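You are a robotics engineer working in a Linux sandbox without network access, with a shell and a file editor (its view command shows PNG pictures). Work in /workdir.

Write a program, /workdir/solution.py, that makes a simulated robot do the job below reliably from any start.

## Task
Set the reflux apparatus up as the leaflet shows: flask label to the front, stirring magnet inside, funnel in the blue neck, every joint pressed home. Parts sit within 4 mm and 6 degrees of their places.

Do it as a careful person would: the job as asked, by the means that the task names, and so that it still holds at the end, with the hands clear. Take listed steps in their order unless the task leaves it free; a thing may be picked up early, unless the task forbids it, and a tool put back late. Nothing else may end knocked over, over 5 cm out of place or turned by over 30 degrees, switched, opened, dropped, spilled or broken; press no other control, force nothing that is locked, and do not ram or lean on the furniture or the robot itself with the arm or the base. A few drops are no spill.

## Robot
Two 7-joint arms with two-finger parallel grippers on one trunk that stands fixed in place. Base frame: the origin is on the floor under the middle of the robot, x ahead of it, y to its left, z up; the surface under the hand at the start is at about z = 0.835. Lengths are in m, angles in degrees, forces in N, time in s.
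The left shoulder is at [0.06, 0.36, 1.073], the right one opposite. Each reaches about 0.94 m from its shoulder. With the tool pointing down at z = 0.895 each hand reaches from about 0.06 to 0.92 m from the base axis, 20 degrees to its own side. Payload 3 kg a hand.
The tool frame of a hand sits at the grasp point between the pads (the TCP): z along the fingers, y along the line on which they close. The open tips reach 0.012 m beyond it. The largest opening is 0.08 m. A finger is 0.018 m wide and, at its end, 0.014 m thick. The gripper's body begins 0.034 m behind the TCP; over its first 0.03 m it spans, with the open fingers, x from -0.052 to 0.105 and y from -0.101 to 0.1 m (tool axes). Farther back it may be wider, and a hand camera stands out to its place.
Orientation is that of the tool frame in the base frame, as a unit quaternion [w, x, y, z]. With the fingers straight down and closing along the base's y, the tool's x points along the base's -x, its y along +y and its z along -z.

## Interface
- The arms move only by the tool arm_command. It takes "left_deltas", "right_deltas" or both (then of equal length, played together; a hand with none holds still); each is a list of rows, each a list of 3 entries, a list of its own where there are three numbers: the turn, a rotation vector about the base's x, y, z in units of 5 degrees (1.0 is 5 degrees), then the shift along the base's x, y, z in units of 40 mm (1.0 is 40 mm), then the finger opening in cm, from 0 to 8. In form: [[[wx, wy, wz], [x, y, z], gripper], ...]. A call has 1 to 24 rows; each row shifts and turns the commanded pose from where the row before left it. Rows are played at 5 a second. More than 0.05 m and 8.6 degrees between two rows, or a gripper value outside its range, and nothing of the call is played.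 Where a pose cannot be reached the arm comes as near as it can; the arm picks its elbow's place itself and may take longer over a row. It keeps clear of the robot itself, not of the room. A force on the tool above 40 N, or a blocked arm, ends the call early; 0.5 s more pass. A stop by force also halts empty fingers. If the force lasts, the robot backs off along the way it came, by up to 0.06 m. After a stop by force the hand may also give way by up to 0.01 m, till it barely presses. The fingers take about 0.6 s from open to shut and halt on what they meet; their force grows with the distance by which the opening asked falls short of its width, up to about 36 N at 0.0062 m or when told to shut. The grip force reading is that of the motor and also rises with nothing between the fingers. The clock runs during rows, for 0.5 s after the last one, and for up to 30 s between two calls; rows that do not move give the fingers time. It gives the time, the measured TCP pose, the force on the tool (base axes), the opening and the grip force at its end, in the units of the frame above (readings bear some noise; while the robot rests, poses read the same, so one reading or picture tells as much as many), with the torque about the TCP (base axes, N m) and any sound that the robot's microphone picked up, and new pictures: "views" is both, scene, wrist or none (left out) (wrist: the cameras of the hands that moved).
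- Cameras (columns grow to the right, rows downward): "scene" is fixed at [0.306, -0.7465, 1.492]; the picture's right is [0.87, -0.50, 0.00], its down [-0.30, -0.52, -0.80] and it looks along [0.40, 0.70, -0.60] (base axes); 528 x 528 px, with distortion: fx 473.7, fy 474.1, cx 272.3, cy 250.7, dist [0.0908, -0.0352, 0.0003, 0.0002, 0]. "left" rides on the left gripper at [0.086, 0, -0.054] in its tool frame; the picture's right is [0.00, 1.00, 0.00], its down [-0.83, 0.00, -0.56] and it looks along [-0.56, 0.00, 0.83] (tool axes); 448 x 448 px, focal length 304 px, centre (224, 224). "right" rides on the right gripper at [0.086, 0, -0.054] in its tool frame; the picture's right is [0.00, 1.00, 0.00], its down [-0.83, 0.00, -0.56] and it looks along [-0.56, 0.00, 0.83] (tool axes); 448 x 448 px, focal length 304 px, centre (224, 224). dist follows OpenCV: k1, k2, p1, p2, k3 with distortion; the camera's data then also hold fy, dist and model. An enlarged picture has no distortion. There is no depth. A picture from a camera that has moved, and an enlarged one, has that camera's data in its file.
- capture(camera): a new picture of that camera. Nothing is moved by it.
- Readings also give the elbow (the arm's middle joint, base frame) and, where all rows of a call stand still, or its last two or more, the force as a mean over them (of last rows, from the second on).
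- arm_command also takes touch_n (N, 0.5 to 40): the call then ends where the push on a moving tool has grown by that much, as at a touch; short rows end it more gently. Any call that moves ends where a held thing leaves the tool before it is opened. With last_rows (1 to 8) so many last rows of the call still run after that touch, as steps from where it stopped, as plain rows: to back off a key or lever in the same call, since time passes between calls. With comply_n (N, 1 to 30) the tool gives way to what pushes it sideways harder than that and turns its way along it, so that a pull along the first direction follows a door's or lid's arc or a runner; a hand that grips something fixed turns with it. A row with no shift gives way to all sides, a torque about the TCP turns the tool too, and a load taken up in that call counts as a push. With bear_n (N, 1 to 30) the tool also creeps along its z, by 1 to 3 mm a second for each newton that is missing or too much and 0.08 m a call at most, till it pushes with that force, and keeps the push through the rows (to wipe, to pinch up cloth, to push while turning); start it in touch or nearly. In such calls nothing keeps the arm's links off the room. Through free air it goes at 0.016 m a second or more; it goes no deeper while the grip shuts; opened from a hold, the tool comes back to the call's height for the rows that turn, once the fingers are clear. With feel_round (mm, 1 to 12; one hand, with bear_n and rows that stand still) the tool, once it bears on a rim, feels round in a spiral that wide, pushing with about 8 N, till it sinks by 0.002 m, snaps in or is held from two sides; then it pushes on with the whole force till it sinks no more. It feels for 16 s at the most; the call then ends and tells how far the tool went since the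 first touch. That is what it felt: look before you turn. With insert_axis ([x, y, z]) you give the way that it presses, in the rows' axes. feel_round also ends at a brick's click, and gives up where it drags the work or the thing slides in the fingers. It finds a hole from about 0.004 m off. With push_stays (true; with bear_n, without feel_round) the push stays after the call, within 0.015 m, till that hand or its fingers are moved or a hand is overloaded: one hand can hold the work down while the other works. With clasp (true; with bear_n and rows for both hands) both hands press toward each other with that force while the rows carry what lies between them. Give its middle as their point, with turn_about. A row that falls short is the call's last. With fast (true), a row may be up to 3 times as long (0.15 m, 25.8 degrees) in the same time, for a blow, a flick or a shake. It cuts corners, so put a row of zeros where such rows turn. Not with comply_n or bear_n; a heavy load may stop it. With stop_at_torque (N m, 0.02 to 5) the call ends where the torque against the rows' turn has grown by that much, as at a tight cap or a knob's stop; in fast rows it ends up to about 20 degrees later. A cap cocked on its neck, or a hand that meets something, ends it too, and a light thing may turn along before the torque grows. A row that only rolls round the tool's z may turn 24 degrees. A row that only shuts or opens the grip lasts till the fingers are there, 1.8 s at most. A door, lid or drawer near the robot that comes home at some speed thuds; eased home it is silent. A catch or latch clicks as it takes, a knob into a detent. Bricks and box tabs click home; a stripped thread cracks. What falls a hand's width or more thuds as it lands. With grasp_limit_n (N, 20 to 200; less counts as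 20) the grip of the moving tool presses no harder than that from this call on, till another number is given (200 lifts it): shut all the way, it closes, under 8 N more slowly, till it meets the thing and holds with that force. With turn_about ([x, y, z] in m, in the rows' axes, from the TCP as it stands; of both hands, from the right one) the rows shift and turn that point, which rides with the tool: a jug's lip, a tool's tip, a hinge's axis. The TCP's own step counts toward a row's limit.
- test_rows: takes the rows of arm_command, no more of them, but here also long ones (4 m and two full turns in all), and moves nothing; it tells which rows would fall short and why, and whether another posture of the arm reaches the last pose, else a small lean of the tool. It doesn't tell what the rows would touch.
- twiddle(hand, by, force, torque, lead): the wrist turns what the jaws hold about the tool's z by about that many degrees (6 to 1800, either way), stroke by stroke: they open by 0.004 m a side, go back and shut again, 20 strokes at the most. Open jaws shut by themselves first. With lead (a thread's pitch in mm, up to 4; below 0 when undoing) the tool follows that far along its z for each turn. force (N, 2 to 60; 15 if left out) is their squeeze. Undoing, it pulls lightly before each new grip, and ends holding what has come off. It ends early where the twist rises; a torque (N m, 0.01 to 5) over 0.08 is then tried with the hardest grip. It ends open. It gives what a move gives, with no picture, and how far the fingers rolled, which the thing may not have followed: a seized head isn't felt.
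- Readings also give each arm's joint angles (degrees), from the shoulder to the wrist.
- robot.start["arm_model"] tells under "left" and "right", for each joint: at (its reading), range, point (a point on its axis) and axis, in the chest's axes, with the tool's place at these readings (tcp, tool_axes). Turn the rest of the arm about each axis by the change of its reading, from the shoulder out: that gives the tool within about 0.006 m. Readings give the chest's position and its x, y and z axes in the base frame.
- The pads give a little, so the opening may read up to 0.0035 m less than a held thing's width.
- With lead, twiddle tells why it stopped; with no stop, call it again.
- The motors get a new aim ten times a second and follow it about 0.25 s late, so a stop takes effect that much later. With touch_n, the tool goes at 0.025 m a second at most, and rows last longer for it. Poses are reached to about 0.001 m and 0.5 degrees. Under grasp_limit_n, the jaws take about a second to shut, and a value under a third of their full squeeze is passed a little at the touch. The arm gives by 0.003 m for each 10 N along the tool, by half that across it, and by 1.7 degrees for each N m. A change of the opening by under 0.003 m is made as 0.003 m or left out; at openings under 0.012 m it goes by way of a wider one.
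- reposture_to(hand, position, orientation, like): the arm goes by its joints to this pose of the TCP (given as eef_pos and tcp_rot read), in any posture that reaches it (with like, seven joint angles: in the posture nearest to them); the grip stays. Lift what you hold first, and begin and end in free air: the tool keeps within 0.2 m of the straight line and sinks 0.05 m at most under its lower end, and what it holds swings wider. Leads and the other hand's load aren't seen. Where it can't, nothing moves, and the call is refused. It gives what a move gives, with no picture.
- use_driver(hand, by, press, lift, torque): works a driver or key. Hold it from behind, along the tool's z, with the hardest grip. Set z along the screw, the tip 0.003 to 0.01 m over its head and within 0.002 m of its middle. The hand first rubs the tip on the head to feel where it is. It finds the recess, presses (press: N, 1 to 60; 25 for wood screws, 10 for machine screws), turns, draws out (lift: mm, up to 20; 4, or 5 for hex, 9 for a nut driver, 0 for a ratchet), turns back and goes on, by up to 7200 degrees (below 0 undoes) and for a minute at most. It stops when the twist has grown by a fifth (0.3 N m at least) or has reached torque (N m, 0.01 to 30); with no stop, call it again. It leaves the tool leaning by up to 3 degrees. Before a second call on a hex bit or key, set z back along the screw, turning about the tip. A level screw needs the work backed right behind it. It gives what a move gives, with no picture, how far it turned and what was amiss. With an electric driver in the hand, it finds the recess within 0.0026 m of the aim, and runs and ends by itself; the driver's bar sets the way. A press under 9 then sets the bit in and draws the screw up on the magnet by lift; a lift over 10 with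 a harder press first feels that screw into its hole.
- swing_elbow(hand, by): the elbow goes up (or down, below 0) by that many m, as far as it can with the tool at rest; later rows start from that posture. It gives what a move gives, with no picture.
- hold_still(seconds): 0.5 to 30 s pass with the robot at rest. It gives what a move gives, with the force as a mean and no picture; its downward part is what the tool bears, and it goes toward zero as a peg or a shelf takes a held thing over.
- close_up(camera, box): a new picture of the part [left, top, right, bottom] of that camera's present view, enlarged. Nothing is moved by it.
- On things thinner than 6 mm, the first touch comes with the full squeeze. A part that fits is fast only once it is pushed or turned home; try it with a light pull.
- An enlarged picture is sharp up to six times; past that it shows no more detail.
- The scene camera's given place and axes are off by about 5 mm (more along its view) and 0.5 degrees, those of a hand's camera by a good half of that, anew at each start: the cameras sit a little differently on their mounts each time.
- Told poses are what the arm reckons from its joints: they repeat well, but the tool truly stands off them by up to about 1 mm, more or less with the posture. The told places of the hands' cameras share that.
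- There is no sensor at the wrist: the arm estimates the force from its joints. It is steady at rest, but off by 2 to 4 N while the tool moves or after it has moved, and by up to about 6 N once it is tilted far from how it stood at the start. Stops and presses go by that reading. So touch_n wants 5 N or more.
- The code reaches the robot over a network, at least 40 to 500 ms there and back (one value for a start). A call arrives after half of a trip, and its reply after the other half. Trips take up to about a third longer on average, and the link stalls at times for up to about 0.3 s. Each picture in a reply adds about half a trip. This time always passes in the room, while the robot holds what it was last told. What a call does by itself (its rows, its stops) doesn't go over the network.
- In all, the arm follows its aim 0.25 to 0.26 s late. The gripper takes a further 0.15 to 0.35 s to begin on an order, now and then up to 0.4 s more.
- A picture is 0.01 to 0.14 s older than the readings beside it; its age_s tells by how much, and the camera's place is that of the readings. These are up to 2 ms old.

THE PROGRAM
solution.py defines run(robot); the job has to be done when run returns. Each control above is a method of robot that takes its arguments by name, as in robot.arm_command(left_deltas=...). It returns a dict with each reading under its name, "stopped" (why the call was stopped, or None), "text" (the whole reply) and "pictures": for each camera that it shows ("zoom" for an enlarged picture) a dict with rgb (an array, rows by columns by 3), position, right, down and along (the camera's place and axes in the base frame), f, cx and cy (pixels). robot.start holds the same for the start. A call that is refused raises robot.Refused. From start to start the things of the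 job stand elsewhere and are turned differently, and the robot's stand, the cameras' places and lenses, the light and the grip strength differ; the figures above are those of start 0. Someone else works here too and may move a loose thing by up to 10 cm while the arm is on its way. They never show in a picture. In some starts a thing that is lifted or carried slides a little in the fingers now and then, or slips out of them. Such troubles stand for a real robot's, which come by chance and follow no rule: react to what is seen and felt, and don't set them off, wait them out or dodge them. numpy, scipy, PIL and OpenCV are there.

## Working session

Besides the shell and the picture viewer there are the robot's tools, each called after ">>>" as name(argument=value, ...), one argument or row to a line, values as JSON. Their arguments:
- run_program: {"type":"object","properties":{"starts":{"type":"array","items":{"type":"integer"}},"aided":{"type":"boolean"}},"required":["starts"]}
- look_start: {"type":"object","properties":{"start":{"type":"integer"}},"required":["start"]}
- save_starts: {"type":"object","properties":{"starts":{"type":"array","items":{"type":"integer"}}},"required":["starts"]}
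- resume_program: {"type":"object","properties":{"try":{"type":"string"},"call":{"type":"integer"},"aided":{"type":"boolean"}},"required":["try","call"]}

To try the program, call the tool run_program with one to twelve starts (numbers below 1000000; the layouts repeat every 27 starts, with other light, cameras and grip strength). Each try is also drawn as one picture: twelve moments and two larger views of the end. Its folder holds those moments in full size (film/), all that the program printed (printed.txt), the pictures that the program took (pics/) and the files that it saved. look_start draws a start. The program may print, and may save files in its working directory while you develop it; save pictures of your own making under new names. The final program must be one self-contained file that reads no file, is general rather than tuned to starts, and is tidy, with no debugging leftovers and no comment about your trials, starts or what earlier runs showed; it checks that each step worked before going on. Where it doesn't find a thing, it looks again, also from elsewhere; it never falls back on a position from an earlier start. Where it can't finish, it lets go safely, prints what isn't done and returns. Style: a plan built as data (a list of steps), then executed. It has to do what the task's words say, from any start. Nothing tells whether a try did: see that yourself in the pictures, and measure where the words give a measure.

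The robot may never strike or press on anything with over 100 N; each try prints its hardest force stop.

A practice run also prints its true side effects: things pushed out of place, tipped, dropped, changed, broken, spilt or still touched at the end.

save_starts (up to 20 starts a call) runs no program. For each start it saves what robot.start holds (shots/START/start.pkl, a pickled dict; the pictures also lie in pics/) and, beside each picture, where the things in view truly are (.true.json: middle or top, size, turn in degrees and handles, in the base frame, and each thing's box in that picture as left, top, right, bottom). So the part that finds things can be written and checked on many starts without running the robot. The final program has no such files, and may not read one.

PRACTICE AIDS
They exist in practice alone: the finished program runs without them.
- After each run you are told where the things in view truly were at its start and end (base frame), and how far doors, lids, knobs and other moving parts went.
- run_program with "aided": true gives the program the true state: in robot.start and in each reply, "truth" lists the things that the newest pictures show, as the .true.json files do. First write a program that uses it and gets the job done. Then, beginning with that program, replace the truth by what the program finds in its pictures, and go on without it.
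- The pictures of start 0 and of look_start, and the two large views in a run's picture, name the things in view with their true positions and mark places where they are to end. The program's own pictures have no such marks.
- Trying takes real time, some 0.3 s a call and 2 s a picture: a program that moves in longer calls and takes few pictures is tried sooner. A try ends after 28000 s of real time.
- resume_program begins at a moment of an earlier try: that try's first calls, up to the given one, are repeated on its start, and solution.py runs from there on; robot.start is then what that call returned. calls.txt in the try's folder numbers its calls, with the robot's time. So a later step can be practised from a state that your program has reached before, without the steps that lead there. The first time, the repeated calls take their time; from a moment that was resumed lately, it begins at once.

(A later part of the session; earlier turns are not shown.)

```bash
cd /workdir && cat src/b_parts.py src/f_world.py
```

```text
# ---------------------------------------------------------------- the parts, the room and the hands

class Part:
    """A part of the apparatus. Its z axis points up and its x axis to the front when it is in place.

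    host, seat: the part that takes it and its origin there; dip: how far it goes in;
    period: the turn after which it looks the same (0 for round); lying: the tilts of its axis on the counter;
    grips: (point, radius) of the round places to take it by; spare: more such places, good only for moving it;
    anchors: (material, points) to search from; pointer: a point just over what shows the part's turn.
    """

    def __init__(self, shape, host=None, seat=(0, 0, 0), dip=21, period=0, lying=(90,), grips=(), spare=(), anchors=(),
                 pointer=None):
        self.shape, self.host, self.period, self.lying = shape, host, period, lying
        self.pointer = pointer and np.multiply(pointer, MM)
        self.seat, self.dip = frame(p=np.multiply(seat, MM)), dip * MM
        self.grips, self.spare = ([(np.multiply(point, MM), radius * MM) for point, radius in places]
                                  for places in (grips, spare))
        self.anchors = [(material, np.reshape(points, (-1, 3)) * MM) for material, points in anchors]


def on_axis(radius, *heights):
    return [((0, 0, z), radius) for z in heights]


def small_cone(material):
    return 0, 21, 5.8, 7.0, material


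def with_socket(shape, top, base=(0, 0)):
    return shape.ring((*base, top), 7.3, GLASS, WHITE)


def block_shape():
    shape = Shape().lathe([(0, 34.5, 68, 68, NOTHING), (34.5, 35.5, 68, 68, WHITE)]).ring((0, 0, 35.5), 50.2, GREY, WHITE)
    shape.lathe([(0, 36, 11.2, 11.2, NOTHING), (36, 37, 11.2, 11.2, WHITE)], (57.9, 52.2, 0))
    for angle in (45, 135, 225, 315):
        shape.box((52, -6.5, 35), (54, 6.5, 58), NOTHING, turn(EZ, angle))
    return shape.bore([(7, 18, 29, 41.4), (18, 28, 41.4, 47.5), (28, 36, 47.5, 50.3), (36, 80, 50.3, 50.3)])


def flask_shape():
    arc = np.radians(np.linspace(-56.8, 73, 12))
    z, r = 43.5 + 52 * np.sin(arc), 52 * np.cos(arc)
    shape = Shape().lathe([(z[k], z[k + 1], r[k], r[k + 1], GLASS) for k in range(11)])
    shape.lathe([(93, 106, 15, 15, GLASS), (106, 135.5, 15, 15, WHITE)]).ring((0, 0, 135.5), 13.0, GLASS, WHITE)
    for y, band in ((-38, BLUE), (38, RED)):
        shape.lathe([(70, 98.5, 9.9, 9.9, GLASS), (98.5, 105.7, 9.9, 9.9, WHITE), (105.7, 119.7, 10.1, 10.1, band),
                     (119.7, 122.7, 9.9, 9.9, WHITE)], (0, y, 0))
        with_socket(shape, 122.7, (0, y))
    return shape


def funnel_shape():
    shape = Shape().lathe([small_cone(WHITE), (21, 24, 9.3, 9.3, GLASS), (24, 28, 9.3, 5, GLASS), (28, 49, 5, 5, GLASS),
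                           (49, 62, 5, 15, GLASS), (62, 107, 15, 15, GLASS), (107, 115, 15, 10, GLASS),
                           (115, 139, 10, 10, WHITE)])
    shape.lathe([(-12, 12, 4.5, 4.5, WHITE)], (0, 0, 38.5), EX)
    return with_socket(shape.box((12, -10, 36.2), (20, 10, 40.8), BLUE), 139)


def condenser_shape():
    shape = Shape().lathe([(0, 26.5, 10.4, 11.75, WHITE), (26.5, 29, 14.3, 14.3, GLASS), (29, 34, 14.3, 8.7, GLASS),
                           (34, 40, 8.7, 8.7, GLASS), (40, 48, 8.7, 14.9, GLASS), (48, 135, 14.9, 14.9, GLASS),
                           (135, 143, 14.9, 10, GLASS), (143, 167, 10, 10, WHITE)])
    for z in (58.6, 124.5):
        shape.lathe([(14, 32.7, 3.7, 3.7, WHITE)], (0, 0, z), -EX)
    return with_socket(shape, 167)


def stopper_shape():
    shape = Shape().lathe([small_cone(BLUE)])
    for angle in (22.5, 67.5, 112.5, 157.5):
        shape.box((-11.1, -4.6, 21), (11.1, 4.6, 35), BLUE, turn(EZ, angle))
    return shape


def thermometer_shape():
    shape = Shape().lathe([(0, 3, 1.3, 3, RED), (3, 7.5, 3, 3.1, RED), (7.5, 171.5, 3.2, 3.2, YELLOW),
                           (171.5, 173, 3.2, 1.5, GLASS)])
    for angle in (30, 90, 150):
        shape.box((-6, -3.46, 128), (6, 3.46, 139.5), YELLOW, turn(EZ, angle))
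    return shape


def sleeve_shape():
    shape = Shape().lathe([(0, 18.4, 10.2, 10.2, RED)])
    return shape.ring((0, 0, 16.3), 3.5, BLACK, RED).ring((0, 0, 0), 6.9, BLACK, RED, -EZ)


def drying_tube_shape():
    return with_socket(Shape().lathe([
        (0, 20.5, 5.8, 7, WHITE), (20.5, 23.5, 9.5, 9.5, GLASS), (23.5, 27, 9.5, 5, GLASS), (27, 33.5, 5, 12, GLASS),
        (33.5, 61, 11.8, 11.8, ORANGE), (61, 67, 12, 10, GLASS), (67, 91, 10.1, 10.1, WHITE)]), 91)


def bung_shape():
    return Shape().lathe([small_cone(GREEN), (21, 34, 10.5, 10.5, GREEN), (34, 35, 10.5, 9.5, GREEN), (35, 43, 3, 3, WHITE)])


def adaptor_shape():
    shape = Shape().lathe([small_cone(WHITE), (21, 39, 10.3, 10.3, WHITE), (39, 47, 6.6, 6.6, WHITE)])
    return shape.ring((0, 0, 47), 3.6, GLASS, WHITE)


def dial_shape():
    shape = Shape().lathe([(0, 3, 0.5, 2, STEEL), (3, 80, 2, 2, STEEL), (80, 83, 3, 16, STEEL), (83, 94, 16, 16, STEEL)])
    return shape.ring((0, 0, 94), 14.5, WHITE, STEEL)


def magnet_shape():
    return Shape().lathe([(-9.4, -7.2, 3, 5.2, WHITE), (-7.2, 7.2, 5.2, 5.2, WHITE), (7.2, 9.4, 5.2, 3, WHITE)])


def along(*heights):
    return np.outer(heights, EZ)


# In the order of the search: what is easiest to tell comes first.
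PARTS = {
    "block": Part(block_shape(), period=360),
    "flask": Part(flask_shape(), "block", (0, 0, 8), 36, 360, (92,),
                  grips=on_axis(15, 124, 130) + [((0, y, 112), 10) for y in (-38, 38)],
                  anchors=[(RED, (0, 38, 113)), (BLUE, (0, -38, 113))]),
    "drying tube": Part(drying_tube_shape(), "condenser", (0, 0, 146),
                        grips=on_axis(12, 48) + on_axis(10, 81), spare=on_axis(6.4, 9), anchors=[(ORANGE, along(47))]),
    "thermometer": Part(thermometer_shape(), "sleeve", (0, 0, -109.6), 128, 60, (92,),
                        grips=on_axis(3.2, 153, 161), spare=on_axis(3.2, 45, 75, 105),
                        anchors=[(YELLOW, along(*range(44, 170, 10)))]),
    "bung": Part(bung_shape(), "drying tube", (0, 0, 70), lying=(77, 90),
                 grips=on_axis(10.5, 28, 31.5, 35), spare=on_axis(6.4, 9), anchors=[(GREEN, along(26))]),
    "stopper": Part(stopper_shape(), "funnel", (0, 0, 118), period=45, lying=(73, 90),
                    grips=on_axis(11.6, 28, 31.5, 35), spare=on_axis(6.4, 9), anchors=[(BLUE, along(26))]),
    "sleeve": Part(sleeve_shape(), "adaptor", (0, 0, 39), 8, grips=on_axis(10.2, 10, 13.5), anchors=[(RED, along(9))]),
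    "condenser": Part(condenser_shape(), "flask", (0, 0, 109), 26.5, 360,
                      grips=on_axis(14.9, 77, 92, 107) + on_axis(10, 157), spare=on_axis(11.1, 13),
                      anchors=[(GLASS, along(*range(10, 160, 12)))], pointer=(-27, 0, 63)),
    "funnel": Part(funnel_shape(), "flask", (0, -38, 101.3), period=360,
                   grips=on_axis(15, 75, 95) + on_axis(10, 129), spare=on_axis(6.4, 9),
                   anchors=[(GLASS, along(*range(58, 135, 10))), (BLUE, (16, 0, 38.5))], pointer=(16, 0, 42)),
    "adaptor": Part(adaptor_shape(), "flask", (0, 38, 101.3),
                    grips=on_axis(10.3, 31.5, 35), spare=on_axis(6.4, 9), anchors=[(WHITE, along(20, 29))]),
    "dial": Part(dial_shape(), "block", (57.9, 52.2, 4), 33, lying=(92,),
                 grips=on_axis(16, 88.5, 91), spare=on_axis(2, 30, 50, 68), anchors=[(STEEL, along(*range(16, 92, 8)))]),
    "magnet": Part(magnet_shape(), "flask", (0, 0, 148), 0, grips=on_axis(5, 0), anchors=[(WHITE, along(0))]),
}

# The room's frame has its origin on the counter under the middle of the long rack.
RACKS = (((0, 0), (22, 130), 28), ((110, 0), (30, 120), 33), ((110, 590), (70, 22), 50))
RACK_HOLES = ([(0, y, 7.2, 28) for y in (-100, -50, 0, 50, 100)]
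              + [(110, -80, 7.2, 33), (110, 0, 12, 33), (110, 80, 7.2, 33), (151, 591, 3.6, 50), (70, 591, 2.4, 50)])
COUNTER_FRONT, COUNTER_END = -87 * MM, -206 * MM


def racks_shape():
    shape = Shape()
    for (x, y), (a, b), height in RACKS:
        shape.box((x - a, y - b, 0), (x + a, y + b, height), NOTHING)
        shape.border(np.array([(x - a, y - b, height), (x + a, y - b, height), (x + a, y + b, height),
                               (x - a, y + b, height)], float), GREY, NOTHING)
    for x, y, radius, height in RACK_HOLES:
        shape.bore([(3, height + 20, radius, radius)], (x, y, 0))
    return shape


def leaflet_shape():
    lean = turn(EY, 35)
    shape = Shape().box((0, -210, 0), (4, 210, 322), NOTHING, lean, (-95, 0, 3))
    corners = np.array([(0, -210, 0), (0, 210, 0), (0, 210, 322), (0, -210, 322)]) @ lean.T + (-95, 0, 3)
    return shape.border(corners, WHITE, NOTHING, -lean[:, 0])


FURNITURE = {
    "counter": Shape().box((COUNTER_FRONT / MM, COUNTER_END / MM, -835), (600, 1500, 0), NOTHING),
    "racks": racks_shape(),
    "balance": Shape().box((50, 745, 0), (360, 1045, 170), NOTHING),
    "shelf": Shape().box((235, -260, 470), (600, 1500, 560), NOTHING).box((560, -600, 0), (700, 1500, 900), NOTHING),
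}
LEAFLET = leaflet_shape()

MOUNT = frame(axes_from([-0.5626, 0, 0.8267], EY), [0.086, 0, -0.054])
PAD, TIP = 3 * MM, 12 * MM
PALM = [((-21, -101, -50), (21, 101, -34)), ((-26, -101, -70), (26, 101, -50)), ((-32, -101, -104), (32, 101, -70)),
        ((-52, -18, -84), (-20, 18, -47)), ((28, -8, -108), (72, 8, -76)), ((-26, -92, -155), (26, 92, -112))]
CAMERA_BOX = ((73, -14, -86), (113, 14, -49))
FINGER = [((-8.7, 0, -6), (8.7, 14.4, 11)), ((-6, 0, 11), (6, 14, 12)), ((-10, 0, -34), (10, 14.4, -6)),
          ((-10.5, 14.4, -34), (10.5, 26.5, -21))]
FINGER_LINES = [((8.5, 9.45, -4), (8.5, 9.45, 8), EX, -EY, BLACK, GREY),
                ((-7.5, 8.04, -5.65), (7.5, 8.04, -5.65), (0.5, 0, -1), EZ, BLACK, GREY),
                ((8.5, 14.25, -4), (8.5, 14.25, 8), EX, -EY, GREY, NOTHING),
                ((8.5, 0, 9.85), (8.5, 8, 9.85), EX, -EZ, BLACK, NOTHING)]


@functools.cache
def hand_shape(opening_mm, body=True):
    """The gripper in its tool frame, or its fingers alone."""
    shape = Shape()
    for (low, high), side in itertools.product(FINGER, (1, -1)):
        shape.box(np.add(low, (0, opening_mm / 2, 0)) * (1, side, 1),
                  np.add(high, (0, opening_mm / 2, 0)) * (1, side, 1), NOTHING)
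    for side in (1, -1):
        shape.box((-10, 0, -19), (10, -10 * side, 0), NOTHING, turn(EX, 35 * side), (0, side * (opening_mm / 2 + 15.7), -5.5))
    if body:
        for low, high in [*PALM, CAMERA_BOX]:
            shape.box(low, high, NOTHING)
        shape.lathe([(-240, -104, 46, 46, NOTHING)])
    return shape


# ---------------------------------------------------------------- the world and collisions

def clusters(points, count):
    """Points in groups of equal size, each led by its most central one, and the groups' radii."""
    groups = [points]
    while len(groups) < count:
        groups = [half for group in groups
                  for half in np.array_split(group[np.argsort(group[:, np.ptp(group, axis=0).argmax()])], 2)]
    groups = [group[np.argsort(np.linalg.norm(group - group.mean(0), axis=1))] for group in groups]
    groups = np.array([np.resize(group, (len(groups[0]), 3)) for group in groups])
    return groups, np.linalg.norm(groups - groups[:, :1], axis=2).max(1)


def hand_clusters():
    """Points on the shut fingers and on the rest of the gripper: groups, radii, margins and how they open."""
    finger, whole = hand_shape(2, False).skin(0.007), hand_shape(0).skin(0.014)
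    finger, reach = clusters(finger[finger[:, 1] > 0] - EY * MM, 8)
    body, radii = clusters(whole[whole[:, 2] < -33.5 * MM], 32)
    size = max(finger.shape[1], body.shape[1])
    groups = np.array([np.resize(group, (size, 3)) for group in [*finger, *(finger * (1, -1, 1)), *body]])
    return groups, np.r_[reach, reach, radii], np.repeat([0, 0, 6 * MM], [8, 8, 32]), np.repeat([0.5, -0.5, 0], [8, 8, 32])


HAND_POINTS, HAND_RADII, HAND_MARGINS, HAND_SPREAD = hand_clusters()


class Balls:
    """A shape made of balls, in the base frame."""

    def __init__(self, centres, radii):
        self.centres, self.radii = centres, radii
        self.bounds = (centres - radii[:, None]).min(0), (centres + radii[:, None]).max(0)
        self.middle, self.extent = np.mean(self.bounds, 0), np.linalg.norm(self.bounds[1] - self.bounds[0]) / 2

    def distance(self, points):
        squares = dot(points, points)[:, None] - 2 * points @ self.centres.T + dot(self.centres, self.centres)
        return (np.sqrt(np.maximum(squares, 0)) - self.radii).min(1)

    def cast(self, origin, rays):
        along = rays @ (self.centres - origin).T
        inside = self.radii ** 2 - dot(self.centres - origin, self.centres - origin) + along ** 2
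        return np.where((inside > 0) & (along > 0), along - np.sqrt(abs(inside)), 9.0).min(1), None


class World:
    """What is known of the room: each thing's shape and pose."""

    def __init__(self, things=()):
        self.things = dict(things)

    def put(self, name, T):
        self.things[name] = (PARTS[name].shape, T)

    def pose(self, name):
        return self.things[name][1]

    def without(self, *names):
        return World({name: thing for name, thing in self.things.items() if name not in names})

    def only(self, *names):
        return World({name: self.things[name] for name in names})

    def plus(self, name, T):
        return World({**self.things, name: (PARTS[name].shape, T)})

    def joined(self, things):
        return World({**self.things, **things})

    def clearance(self, points, radii=0.0, cap=0.03):
        """The least gap between the things and each set of balls; the last axis but one runs over a set."""
        flat = points.reshape(-1, 3)
        radii = np.broadcast_to(radii, points.shape[:-1]).ravel()
        gap = np.full(len(flat), cap)
        if len(flat) == 0:
            return np.zeros(points.shape[:-2])
        columns, reach = np.ascontiguousarray(flat.T), radii.max() + cap
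        for shape, T in self.things.values():
            middle, half = apply(T, shape.middle), abs(T[:3, :3]) @ (shape.bounds[1] - shape.middle) + reach
            near = np.flatnonzero(abs(columns[2] - middle[2]) < half[2])
            for k in (1, 0):
                near = near[abs(columns[k, near] - middle[k]) < half[k]]
            if len(near):
                gap[near] = np.minimum(gap[near], shape.distance(apply(inverse(T), flat[near])) - radii[near])
        return gap.reshape(points.shape[:-1]).min(-1)

    def misfit(self, name, T):
        """How far a pose is from resting on something: 0 if it just touches, 0.1 for each 4 mm afloat or sunk."""
        gap = self.without(name).clearance(apply(T, PARTS[name].shape.skin(0.005)))
        return max(abs(float(gap)) - 2 * MM, 0) * 25

    def hand_gap(self, tools, openings, cap=0.02):
        """How far the gripper stays from the things at each pose; its body is given 6 mm more than the fingers."""
        spread = (np.broadcast_to(openings, len(tools))[:, None] * HAND_SPREAD)[..., None] * EY
        heads = apply(tools, HAND_POINTS[:, 0] + spread)[:, :, None]
        rough = self.clearance(heads, (HAND_RADII + HAND_MARGINS)[:, None], cap)
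        gap = np.minimum((rough + HAND_RADII + (rough >= cap)).min(1, initial=cap), cap)
        n, k = np.nonzero((rough < gap[:, None]) & (gap[:, None] > -5 * MM))
        np.minimum.at(gap, n, self.clearance(apply(tools[n], HAND_POINTS[k] + spread[n, k, None]), HAND_MARGINS[k, None], cap))
        return gap
```

>>> run_program(
  starts=[0,2,9,11],
  aided=true,
)

```text
start 0: the program ran to its end; ended at 1093 s after 837 calls; force stops 0; side effects: none; picture: runs/027_start0/film.png
truly, at the start (base frame, m): heating block middle [0.813, -0.082, 0.864], turned -76.0 degrees; stirring magnet middle [0.625, -0.39, 0.868], turned -90.0 degrees; dial thermometer middle [0.787, 0.189, 0.852], turned 51.0 degrees; three-neck flask middle [0.619, 0.145, 0.884], turned 91.0 degrees; thermometer adaptor middle [0.652, 0.049, 0.845], turned 61.0 degrees; rubber sleeve middle [0.628, -0.342, 0.872], turned -89.0 degrees; stem thermometer middle [0.776, 0.301, 0.925], turned -90.0 degrees; dropping funnel middle [0.733, -0.21, 0.917], turned -90.0 degrees; funnel stopper middle [0.685, -0.137, 0.845], turned 171.0 degrees; coil condenser middle [0.588, -0.153, 0.848], turned -55.0 degrees; drying tube middle [0.797, -0.362, 0.847], turned -81.0 degrees; vented bung middle [0.622, 0.016, 0.845], turned 96.0 degrees
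truly, at the end (base frame, m): heating block middle [0.737, 0.001, 0.864], turned -91.0 degrees; dial thermometer middle [0.679, -0.051, 0.886], turned 94.0 degrees; three-neck flask middle [0.738, 0.001, 0.91], turned -91.0 degrees; thermometer adaptor middle [0.737, -0.037, 0.967], turned -137.0 degrees; rubber sleeve middle [0.737, -0.037, 0.992], turned 30.0 degrees; stem thermometer middle [0.737, -0.037, 0.961], turned 162.0 degrees; dropping funnel middle [0.733, -0.21, 0.917], turned -90.0 degrees; funnel stopper middle [0.685, -0.137, 0.845], turned 171.0 degrees; coil condenser middle [0.588, -0.153, 0.848], turned -55.0 degrees; drying tube middle [0.797, -0.362, 0.847], turned -81.0 degrees
truly, parts that move: bench balance tare key slides from 0 (shut) to 2 (open) mm: -0 at the start, -0 to -0 on the way, -0 at the end; weighing drawer slides from 0 (shut) to 350 (open) mm: 0 at the start, 0 to 0 on the way, 0 at the end; spares drawer slides from 0 (shut) to 350 (open) mm: 0 at the start, 0 to 0 on the way, 0 at the end
Not done, because the thermometer does not snap home: stem t

start 2: the program ran to its end; ended at 807 s after 500 calls; force stops 0; side effects: none; picture: runs/027_start2/film.png
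truly, at the start (base frame, m): heating block middle [0.766, -0.129, 0.864], turned 83.0 degrees; stirring magnet middle [0.624, -0.415, 0.868], turned -116.0 degrees; dial thermometer middle [0.839, 0.244, 0.852], turned 55.0 degrees; three-neck flask middle [0.693, 0.05, 0.884], turned -173.0 degrees; thermometer adaptor middle [0.79, -0.381, 0.845], turned 147.0 degrees; rubber sleeve middle [0.632, -0.461, 0.872], turned -11.0 degrees; stem thermometer middle [0.776, 0.151, 0.925], turned -90.0 degrees; dropping funnel middle [0.733, -0.36, 0.917], turned -90.0 degrees; funnel stopper middle [0.602, -0.265, 0.845], turned -72.0 degrees; coil condenser middle [0.683, -0.49, 0.918], turned -11.0 degrees; drying tube middle [0.585, -0.371, 0.847], turned -87.0 degrees; vented bung middle [0.807, -0.44, 0.845], turned 63.0 degrees; bench balance tare key middle [0.703, 0.371, 0.939], slid to -0.0 (shut 0.0, open 0.002); bench balance middle [0.83, 0.455, 0.918], turned -90.0 degrees
truly, at the end (base frame, m): heating block middle [0.677, -0.118, 0.864], turned -90.0 degrees; stirring magnet middle [0.624, -0.415, 0.868], turned -116.0 degrees; dial thermometer middle [0.62, -0.169, 0.886], turned -126.0 degrees; three-neck flask middle [0.678, -0.118, 0.911], turned -90.0 degrees; thermometer adaptor middle [0.79, -0.381, 0.845], turned 147.0 degrees; rubber sleeve middle [0.705, -0.249, 0.844], turned 164.0 degrees; stem thermometer middle [0.675, 0.051, 0.84], turned 89.0 degrees; dropping funnel middle [0.733, -0.36, 0.917], turned -90.0 degrees; funnel stopper middle [0.602, -0.265, 0.845], turned -72.0 degrees; coil condenser middle [0.681, -0.491, 0.918], turned -11.0 degrees; drying tube middle [0.646, 0.228, 0.847], turned 90.0 degrees; vented bung middle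 [0.807, -0.44, 0.845], turned 63.0 degrees; bench balance tare key middle [0.703, 0.371, 0.939], slid to -0.0 (shut 0.0, open 0.002)
truly, parts that move: bench balance tare key slides from 0 (shut) to 2 (open) mm: -0 at the start, -0 to -0 on the way, -0 at the end; spares drawer slides from 0 (shut) to 350 (open) mm: 0 at the start, 0 to 0 on the way, 0 at the end; weighing drawer slides from 0 (shut) to 350 (open) mm: 0 at the start, 0 to 0 on the way, 0 at the end
Not done, because there is no room to put the condenser down

start 9: the program ran to its end; ended at 3671 s after 2432 calls; force stops 0; side effects: none; picture: runs/027_start9/film.png
truly, at the start (base frame, m): heating block middle [0.799, -0.06, 0.864], turned -179.0 degrees; stirring magnet middle [0.625, -0.44, 0.868], turned -90.0 degrees; dial thermometer middle [0.605, -0.055, 0.852], turned 129.0 degrees; three-neck flask middle [0.697, 0.115, 0.884], turned -133.0 degrees; thermometer adaptor middle [0.821, -0.181, 0.845], turned 81.0 degrees; rubber sleeve middle [0.616, -0.382, 0.872], turned -79.0 degrees; stem thermometer middle [0.776, 0.251, 0.925], turned -90.0 degrees; dropping funnel middle [0.738, -0.188, 0.849], turned 75.0 degrees; funnel stopper middle [0.66, -0.393, 0.846], turned 134.0 degrees; coil condenser middle [0.835, -0.457, 0.848], turned -57.0 degrees; drying tube middle [0.782, -0.389, 0.847], turned -91.0 degrees; vented bung middle [0.843, -0.313, 0.845], turned -7.0 degrees; bench balance tare key middle [0.703, 0.471, 0.939], slid to -0.0 (shut 0.0, open 0.002)
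truly, at the end (base frame, m): heating block middle [0.714, -0.039, 0.864], turned -91.0 degrees; stirring magnet middle [0.712, -0.039, 0.851], turned -95.0 degrees; dial thermometer middle [0.658, -0.09, 0.886], turned 117.0 degrees; three-neck flask middle [0.716, -0.039, 0.91], turned -90.0 degrees; thermometer adaptor middle [0.716, -0.076, 0.967], turned -121.0 degrees; rubber sleeve middle [0.716, -0.076, 0.992], turned -141.0 degrees; stem thermometer middle [0.716, -0.076, 0.96], turned 161.0 degrees; dropping funnel middle [0.713, -0.001, 1.014], turned -90.0 degrees; funnel stopper middle [0.715, -0.001, 1.08], turned -118.0 degrees; coil condenser middle [0.725, -0.039, 1.035], turned -91.0 degrees; drying tube middle [0.716, -0.039, 1.143], turned 174.0 degrees; vented bung middle [0.716, -0.039, 1.189], turned -143.0 degrees; bench balance tare key middle [0.703, 0.471, 0.939], slid to -0.0 (shut 0.0, open 0.002)
truly, parts that move: bench balance tare key slides from 0 (shut) to 2 (open) mm: -0 at the start, -0 to -0 on the way, -0 at the end; spares drawer slides from 0 (shut) to 350 (open) mm: 0 at the start, 0 to 0 on the way, 0 at the end
Not done, because a joint is still open: every joint pressed

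start 11: the program ran to its end; ended at 4648 s after 2725 calls; force stops 0; side effects: none; picture: runs/027_start11/film.png
truly, at the start (base frame, m): heating block middle [0.644, -0.056, 0.864], turned -175.0 degrees; stirring magnet middle [0.625, -0.39, 0.868], turned -90.0 degrees; dial thermometer middle [0.586, 0.139, 0.852], turned -137.0 degrees; three-neck flask middle [0.722, 0.175, 0.902], turned -62.0 degrees; thermometer adaptor middle [0.699, 0.055, 0.845], turned 61.0 degrees; rubber sleeve middle [0.62, -0.309, 0.872], turned -77.0 degrees; stem thermometer middle [0.776, 0.301, 0.925], turned -90.0 degrees; dropping funnel middle [0.733, -0.21, 0.917], turned -90.0 degrees; funnel stopper middle [0.677, -0.226, 0.847], turned 105.0 degrees; coil condenser middle [0.823, 0.0, 0.848], turned 36.0 degrees; drying tube middle [0.824, -0.36, 0.847], turned 134.0 degrees; vented bung middle [0.827, -0.311, 0.845], turned 1.0 degrees; bench balance tare key middle [0.703, 0.521, 0.939], slid to -0.0 (shut 0.0, open 0.002); bench balance middle [0.83, 0.605, 0.918], turned -90.0 degrees
truly, at the end (base frame, m): heating block middle [0.636, -0.03, 0.864], turned -89.0 degrees; stirring magnet middle [0.643, -0.039, 0.851], turned 156.0 degrees; dial thermometer middle [0.58, -0.081, 0.886], turned 16.0 degrees; three-neck flask middle [0.637, -0.03, 0.91], turned -89.0 degrees; thermometer adaptor middle [0.637, -0.067, 0.967], turned -131.0 degrees; rubber sleeve middle [0.637, -0.067, 0.992], turned 50.0 degrees; stem thermometer middle [0.637, -0.067, 0.96], turned 81.0 degrees; dropping funnel middle [0.634, 0.009, 1.014], turned -92.0 degrees; funnel stopper middle [0.637, 0.008, 1.08], turned 137.0 degrees; coil condenser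 middle [0.646, -0.03, 1.035], turned -91.0 degrees; drying tube middle [0.637, -0.03, 1.143], turned -57.0 degrees; vented bung middle [0.637, -0.03, 1.189], turned 113.0 degrees; bench balance tare key middle [0.703, 0.521, 0.939], slid to -0.0 (shut 0.0, open 0.002)
truly, parts that move: bench balance tare key slides from 0 (shut) to 2 (open) mm: -0 at the start, -0 to -0 on the way, -0 at the end; weighing drawer slides from 0 (shut) to 350 (open) mm: 0 at the start, 0 to 0 on the way, 0 at the end; spares drawer slides from 0 (shut) to 350 (open) mm: 0 at the start, 0 to 0 on the way, 0 at the end
Not done, because a joint is still open: every joint pressed
```

```bash
cd /workdir && cat tools/lg.sh && cat exp/tail.py && for s in 0 2 9 11; do wc -l runs/027_start$s/log.txt; done
```

```text
#!/bin/bash
# brief log: lg.sh RUN [from-call to-call]
awk -v a=${2:-0} -v b=${3:-99999} '{c=substr($1,2)+0} c>=a && c<=b' runs/$1*/log.txt | sed -E 's/^\[([0-9]+) [0-9]+s c[0-9]+\]/\1/; s/  +/ /g; s/np.float64//; s/\[ /[/g' | uniq | cut -c1-${W:-130}
import os,time,pickle,traceback
np.set_printoptions(precision=2,suppress=True,linewidth=220)
_S={'calls':0,'job':None,'pic':0,'t0':time.time()}
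_LOG=open('log.txt','w');_print=print
def _log(*a):
    j=_S['job'];_print('[%d %.0fs c%.0f]'%(_S['calls'],j.rig.readings['time'] if j else 0,time.process_time()),*a,flush=True,file=_LOG)
def print(*a):
    _log('!!',*a)
    if str(a[0]).startswith('Not done'): _print(str(a[0])[:60])
def _mm(v): return (np.asarray(v)*1e3).round(1)
def _d(A,B): d,a=separation(A,B);return '%.1fmm %.1fd'%(d*1e3,a)
def _overlay(tag,views,shape,T,others=()):
    ims=[]
    for view in views[:4]:
        im=view.rgb.copy();d=np.linalg.norm(apply(T,shape.middle)-view.eye)
        for q in visible_edges(shape,T,view,max(6*d/view.f,0.0003),others)[1]: cv2.circle(im,(int((q[0]-.5)*16),int((q[1]-.5)*16)),14,(255,0,255),-1,cv2.LINE_AA,4)
        ims.append(im)
    os.makedirs('ov',exist_ok=True);cv2.imwrite('ov/%04d_%s.jpg'%(_S['calls'],tag.replace(' ','_')),np.hstack(ims)[...,::-1])
def _wrap(cls,name,after=None,before=None):
    f=getattr(cls,name) if cls else globals()[name]
    def g(*a,**k):
        st=before(*a,**k) if before else None
        r=f(*a,**k)
        if after: after(r,st,*a,**k)
        return r
    if cls: setattr(cls,name,g)
    else: globals()[name]=g
def _call(r,st,rig,control,**k):
    _S['calls']+=1
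    if r.get('stopped'): _log('  STOP',control,r['stopped'][:20]+r['stopped'][40:95],{h:r[h+'_ft_force'] for h in HANDS if h+'_deltas' in k and h+'_ft_force' in r})
    if r.get('heard'): _log('  HEARD',r['heard'])
_wrap(Rig,'call',_call)
def _refit(r,st,name,T,views,world,shift):
    _log('  refit',name,'q%.2f'%r.quality,_d(T@frame(p=PARTS[name].shape.middle),r.pose@frame(p=PARTS[name].shape.middle)),_err(name,r.pose));_overlay('refit_'+name+'_%.2f'%r.quality,views,PARTS[name].shape,r.pose)
_wrap(None,'refit',_refit)
def _fup(r,st,name,T,views,others,shift):
    if len(views)>1: _log('  host',name,'q%.2f'%r.quality,np.array(r.by_view),_mm(r.pose[:3,3]-T[:3,3]),'%.1fd'%separation(T,r.pose)[1]);_overlay('host_'+name,views,PARTS[name].shape,r.pose,others)
_wrap(None,'fit_upright',_fup)
def _fh(r,st,j,views):
    T=j.held_pose();_log('  held',j.held.name,'q%.2f'%r,'tip',_mm(T[:3,3]-st[:3,3]),'%.1fd'%separation(T,st)[1],'w%.1f'%(j.rig.width(j.held.hand)*1e3),_err(j.held.name,T));_overlay('held_'+j.held.name,views,PARTS[j.held.name].shape,T)
_wrap(Bench,'fit_held',_fh,lambda j,*a:j.held_pose())
def _part(r,st,S,name='block',region=None):
    T=r[0].pose;_log('  search',name,len(S.views),'q%.2f m%.2f'%(r[0].quality,r[1]),_mm(apply(T,PARTS[name].shape.middle)),T[:3,2],'%.0f'%heading(T[:3,0]),_err(name,T))
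_wrap(Search,'part',_part);_wrap(Search,'block',_part)
def _sv(j,names,views,*a):
    pickle.dump(dict(names=names,args=a,poses={n:T for n,(s,T) in j.world.things.items()},tower=j.tower,views=[(v.rgb,v.pose,v.f,v.centre,v.tcp,v.told_axes) for v in views]),open('search_%d.pkl'%_S['calls'],'wb'))
_wrap(Bench,'search',None,_sv)
def _hd(h): return '%s tilt%.0f cost%.2f key%s open%.0f'%(h.hand,angle_between(h.tool[:3,2],-EZ),h.cost,h.key,h.opening*1e3)
_wrap(Job,'take',None,lambda j,n,h:_log(' take',n,_hd(h)))
_wrap(Job,'put_down',None,lambda j,spot=None,*a:_log(' put_down',j.held.name,spot is not None and _mm(spot[:3,3])))
_wrap(Job,'nudge',None,lambda j,n,s:_log(' nudge',n,s.hand,'%.2f'%s.worth,len(s.tools),_d(s.tools[0],s.tools[-1])))
_wrap(Job,'drag',None,lambda j,n,s:s and _log(' drag',s.hand,'%.2f'%s.worth,_d(s.tools[0],s.tools[-1])))
_wrap(Job,'block_goal',lambda r,st,j:_log(' goal',_mm(r[0][:3,3]),r[2]))
_wrap(Job,'line_up',lambda r,st,j,n:_log(' lined',_hd(r)))
def _state(j,hand):
    if not j.held: return ''
    try: s=j.seat_for_held();T=j.held_pose()
    except KeyError: return ''
    return 'tip-seat %s %.1fd'%(_mm(T[:3,3]-s[:3,3]),separation(T,s)[1])
_wrap(Job,'press',lambda r,st,j,h,idle,n:_log('  pressed snaps %d pops %d'%(j.rig.snaps,j.rig.pops),_state(j,h)))
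_wrap(Job,'insert',lambda r,st,j,h:_log('  inserted',_state(j,h.hand)))
_wrap(Rig,'sink',lambda r,st,rig,h,*a:_log('  sunk',_state(_S['job'],h),'w%.1f'%(rig.width(h)*1e3)))
def _tinit(self,*a):
    Exception.__init__(self,*a);_log('!!',type(self).__name__,str(self)[:150])
Trouble.__init__=_tinit
for _n in ('take','nudge','put_down','line_up','drag','make_room'): _wrap(Job,_n,None,lambda j,*a:_save(j,_S.get('k',0),'sub'))
def _dump(tag,j,views,**k):
    os.makedirs('dump',exist_ok=True)
    pickle.dump(dict(k,poses={n:T for n,(s,T) in j.world.things.items()},held=j.held and tuple(j.held),tools={h:j.rig.tool(h) for h in HANDS},widths={h:j.rig.width(h) for h in HANDS},truth=j.rig.readings.get('truth'),
        views=[(v.rgb,v.pose,v.f,v.centre,v.tcp,v.told_axes) for v in views]),open('dump/%04d_%s.pkl'%(_S['calls'],tag.replace(' ','_')),'wb'))
_wrap(Bench,'fit_held',None,lambda j,views:_dump('held_'+j.held.name,j,views))
_NAME={'block':'heating block','magnet':'stirring magnet','dial':'dial thermometer','flask':'three-neck flask','adaptor':'thermometer adaptor','sleeve':'rubber sleeve','thermometer':'stem thermometer','funnel':'dropping funnel','stopper':'funnel stopper','condenser':'coil condenser','drying tube':'drying tube','bung':'vented bung'}
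def _err(name,T):
    t=[t for t in _S['job'].rig.readings.get('truth') or [] if t['name']==_NAME[name]]
    return 'err%s'%_mm(apply(T,PARTS[name].shape.middle*EZ if name=='flask' else PARTS[name].shape.middle)-t[0]['centre']).round().astype(int)+(' yaw%+.0f'%wrap(heading(T[:3,0])+90-t[0]['yaw']) if PARTS[name].period==360 and t[0]['tilt']<25 else '') if t else ''
_wrap(Rig,'give_way',lambda r,st,rig,h,home,idle,drop,**k:_log('   gw %.1f'%(drop*1e3),_state(_S['job'],h) or _mm(rig.tool(h)[:3,3]-home[:3,3]),'dF',(rig.force(h)-idle).round(1),'F',rig.force(h).round(1),'w%.1f'%(rig.width(h)*1e3)))
_wrap(Job,'press_again',lambda r,st,j,n:n in j.tower and _log(' press_again',n,r))
def _save(j,k,tag='ck'):
    pickle.dump(dict(k=k,calls=_S['calls'],poses={n:T for n,(s,T) in j.world.things.items()},tower=j.tower,lost=j.lost,held=j.held and tuple(j.held),
        lenses={h:(l.turn,l.tcp) for h,l in j.rig.lenses.items()},aim=j.rig.aim,locked=j.rig.snaps-j.rig.pops,site=j.site,jaws=j.rig.jaws,readings={a:b for a,b in j.rig.readings.items() if a!='pictures'}),open('%s_%d.pkl'%(tag,_S['calls']),'wb'))
def _attempt(j,step):
    _S['job']=j;_log('STEP',step.text);_S['k']=[s.text for s in _PLAN].index(step.text);_save(j,_S['k'])
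_wrap(Job,'attempt',None,_attempt)
_PLAN=list(PLAN);_run=run
def run(robot):
    global Job,PLAN
    if 'arm_model' not in robot.start or robot.start['time']>0:
        c=pickle.load(open(open('/workdir/resume.txt').read().strip(),'rb'));robot.start={**c['readings'],**robot.start};J=Job
        def Job(robot):
            j=J(robot);j.tower,j.lost,j.held=c['tower'],c['lost'],c['held'] and Held(*c['held']);j.rig.aim,j.rig.jaws=c['aim'],c['jaws'];j.rig.snaps=c.get('locked',sum(n not in UNLOCKED for n in j.tower));j.site=c.get('site')
            j.rig.lenses={h:Lens(*l) for h,l in c['lenses'].items()}
            j.world=World({n:(PARTS[n].shape if n in PARTS else FURNITURE.get(n,LEAFLET),T) for n,T in c['poses'].items()});return j
        PLAN=PLAN[c['k']:];_S['calls']=c['calls']
    try: _run(robot)
    except Exception: _log('CRASH',traceback.format_exc()[-1500:]);_print('CRASH')
    _save(_S['job'],len(_PLAN));_log('END real %.0fs'%(time.time()-_S['t0']))
275 runs/027_start0/log.txt
193 runs/027_start2/log.txt
1321 runs/027_start9/log.txt
1253 runs/027_start11/log.txt
```

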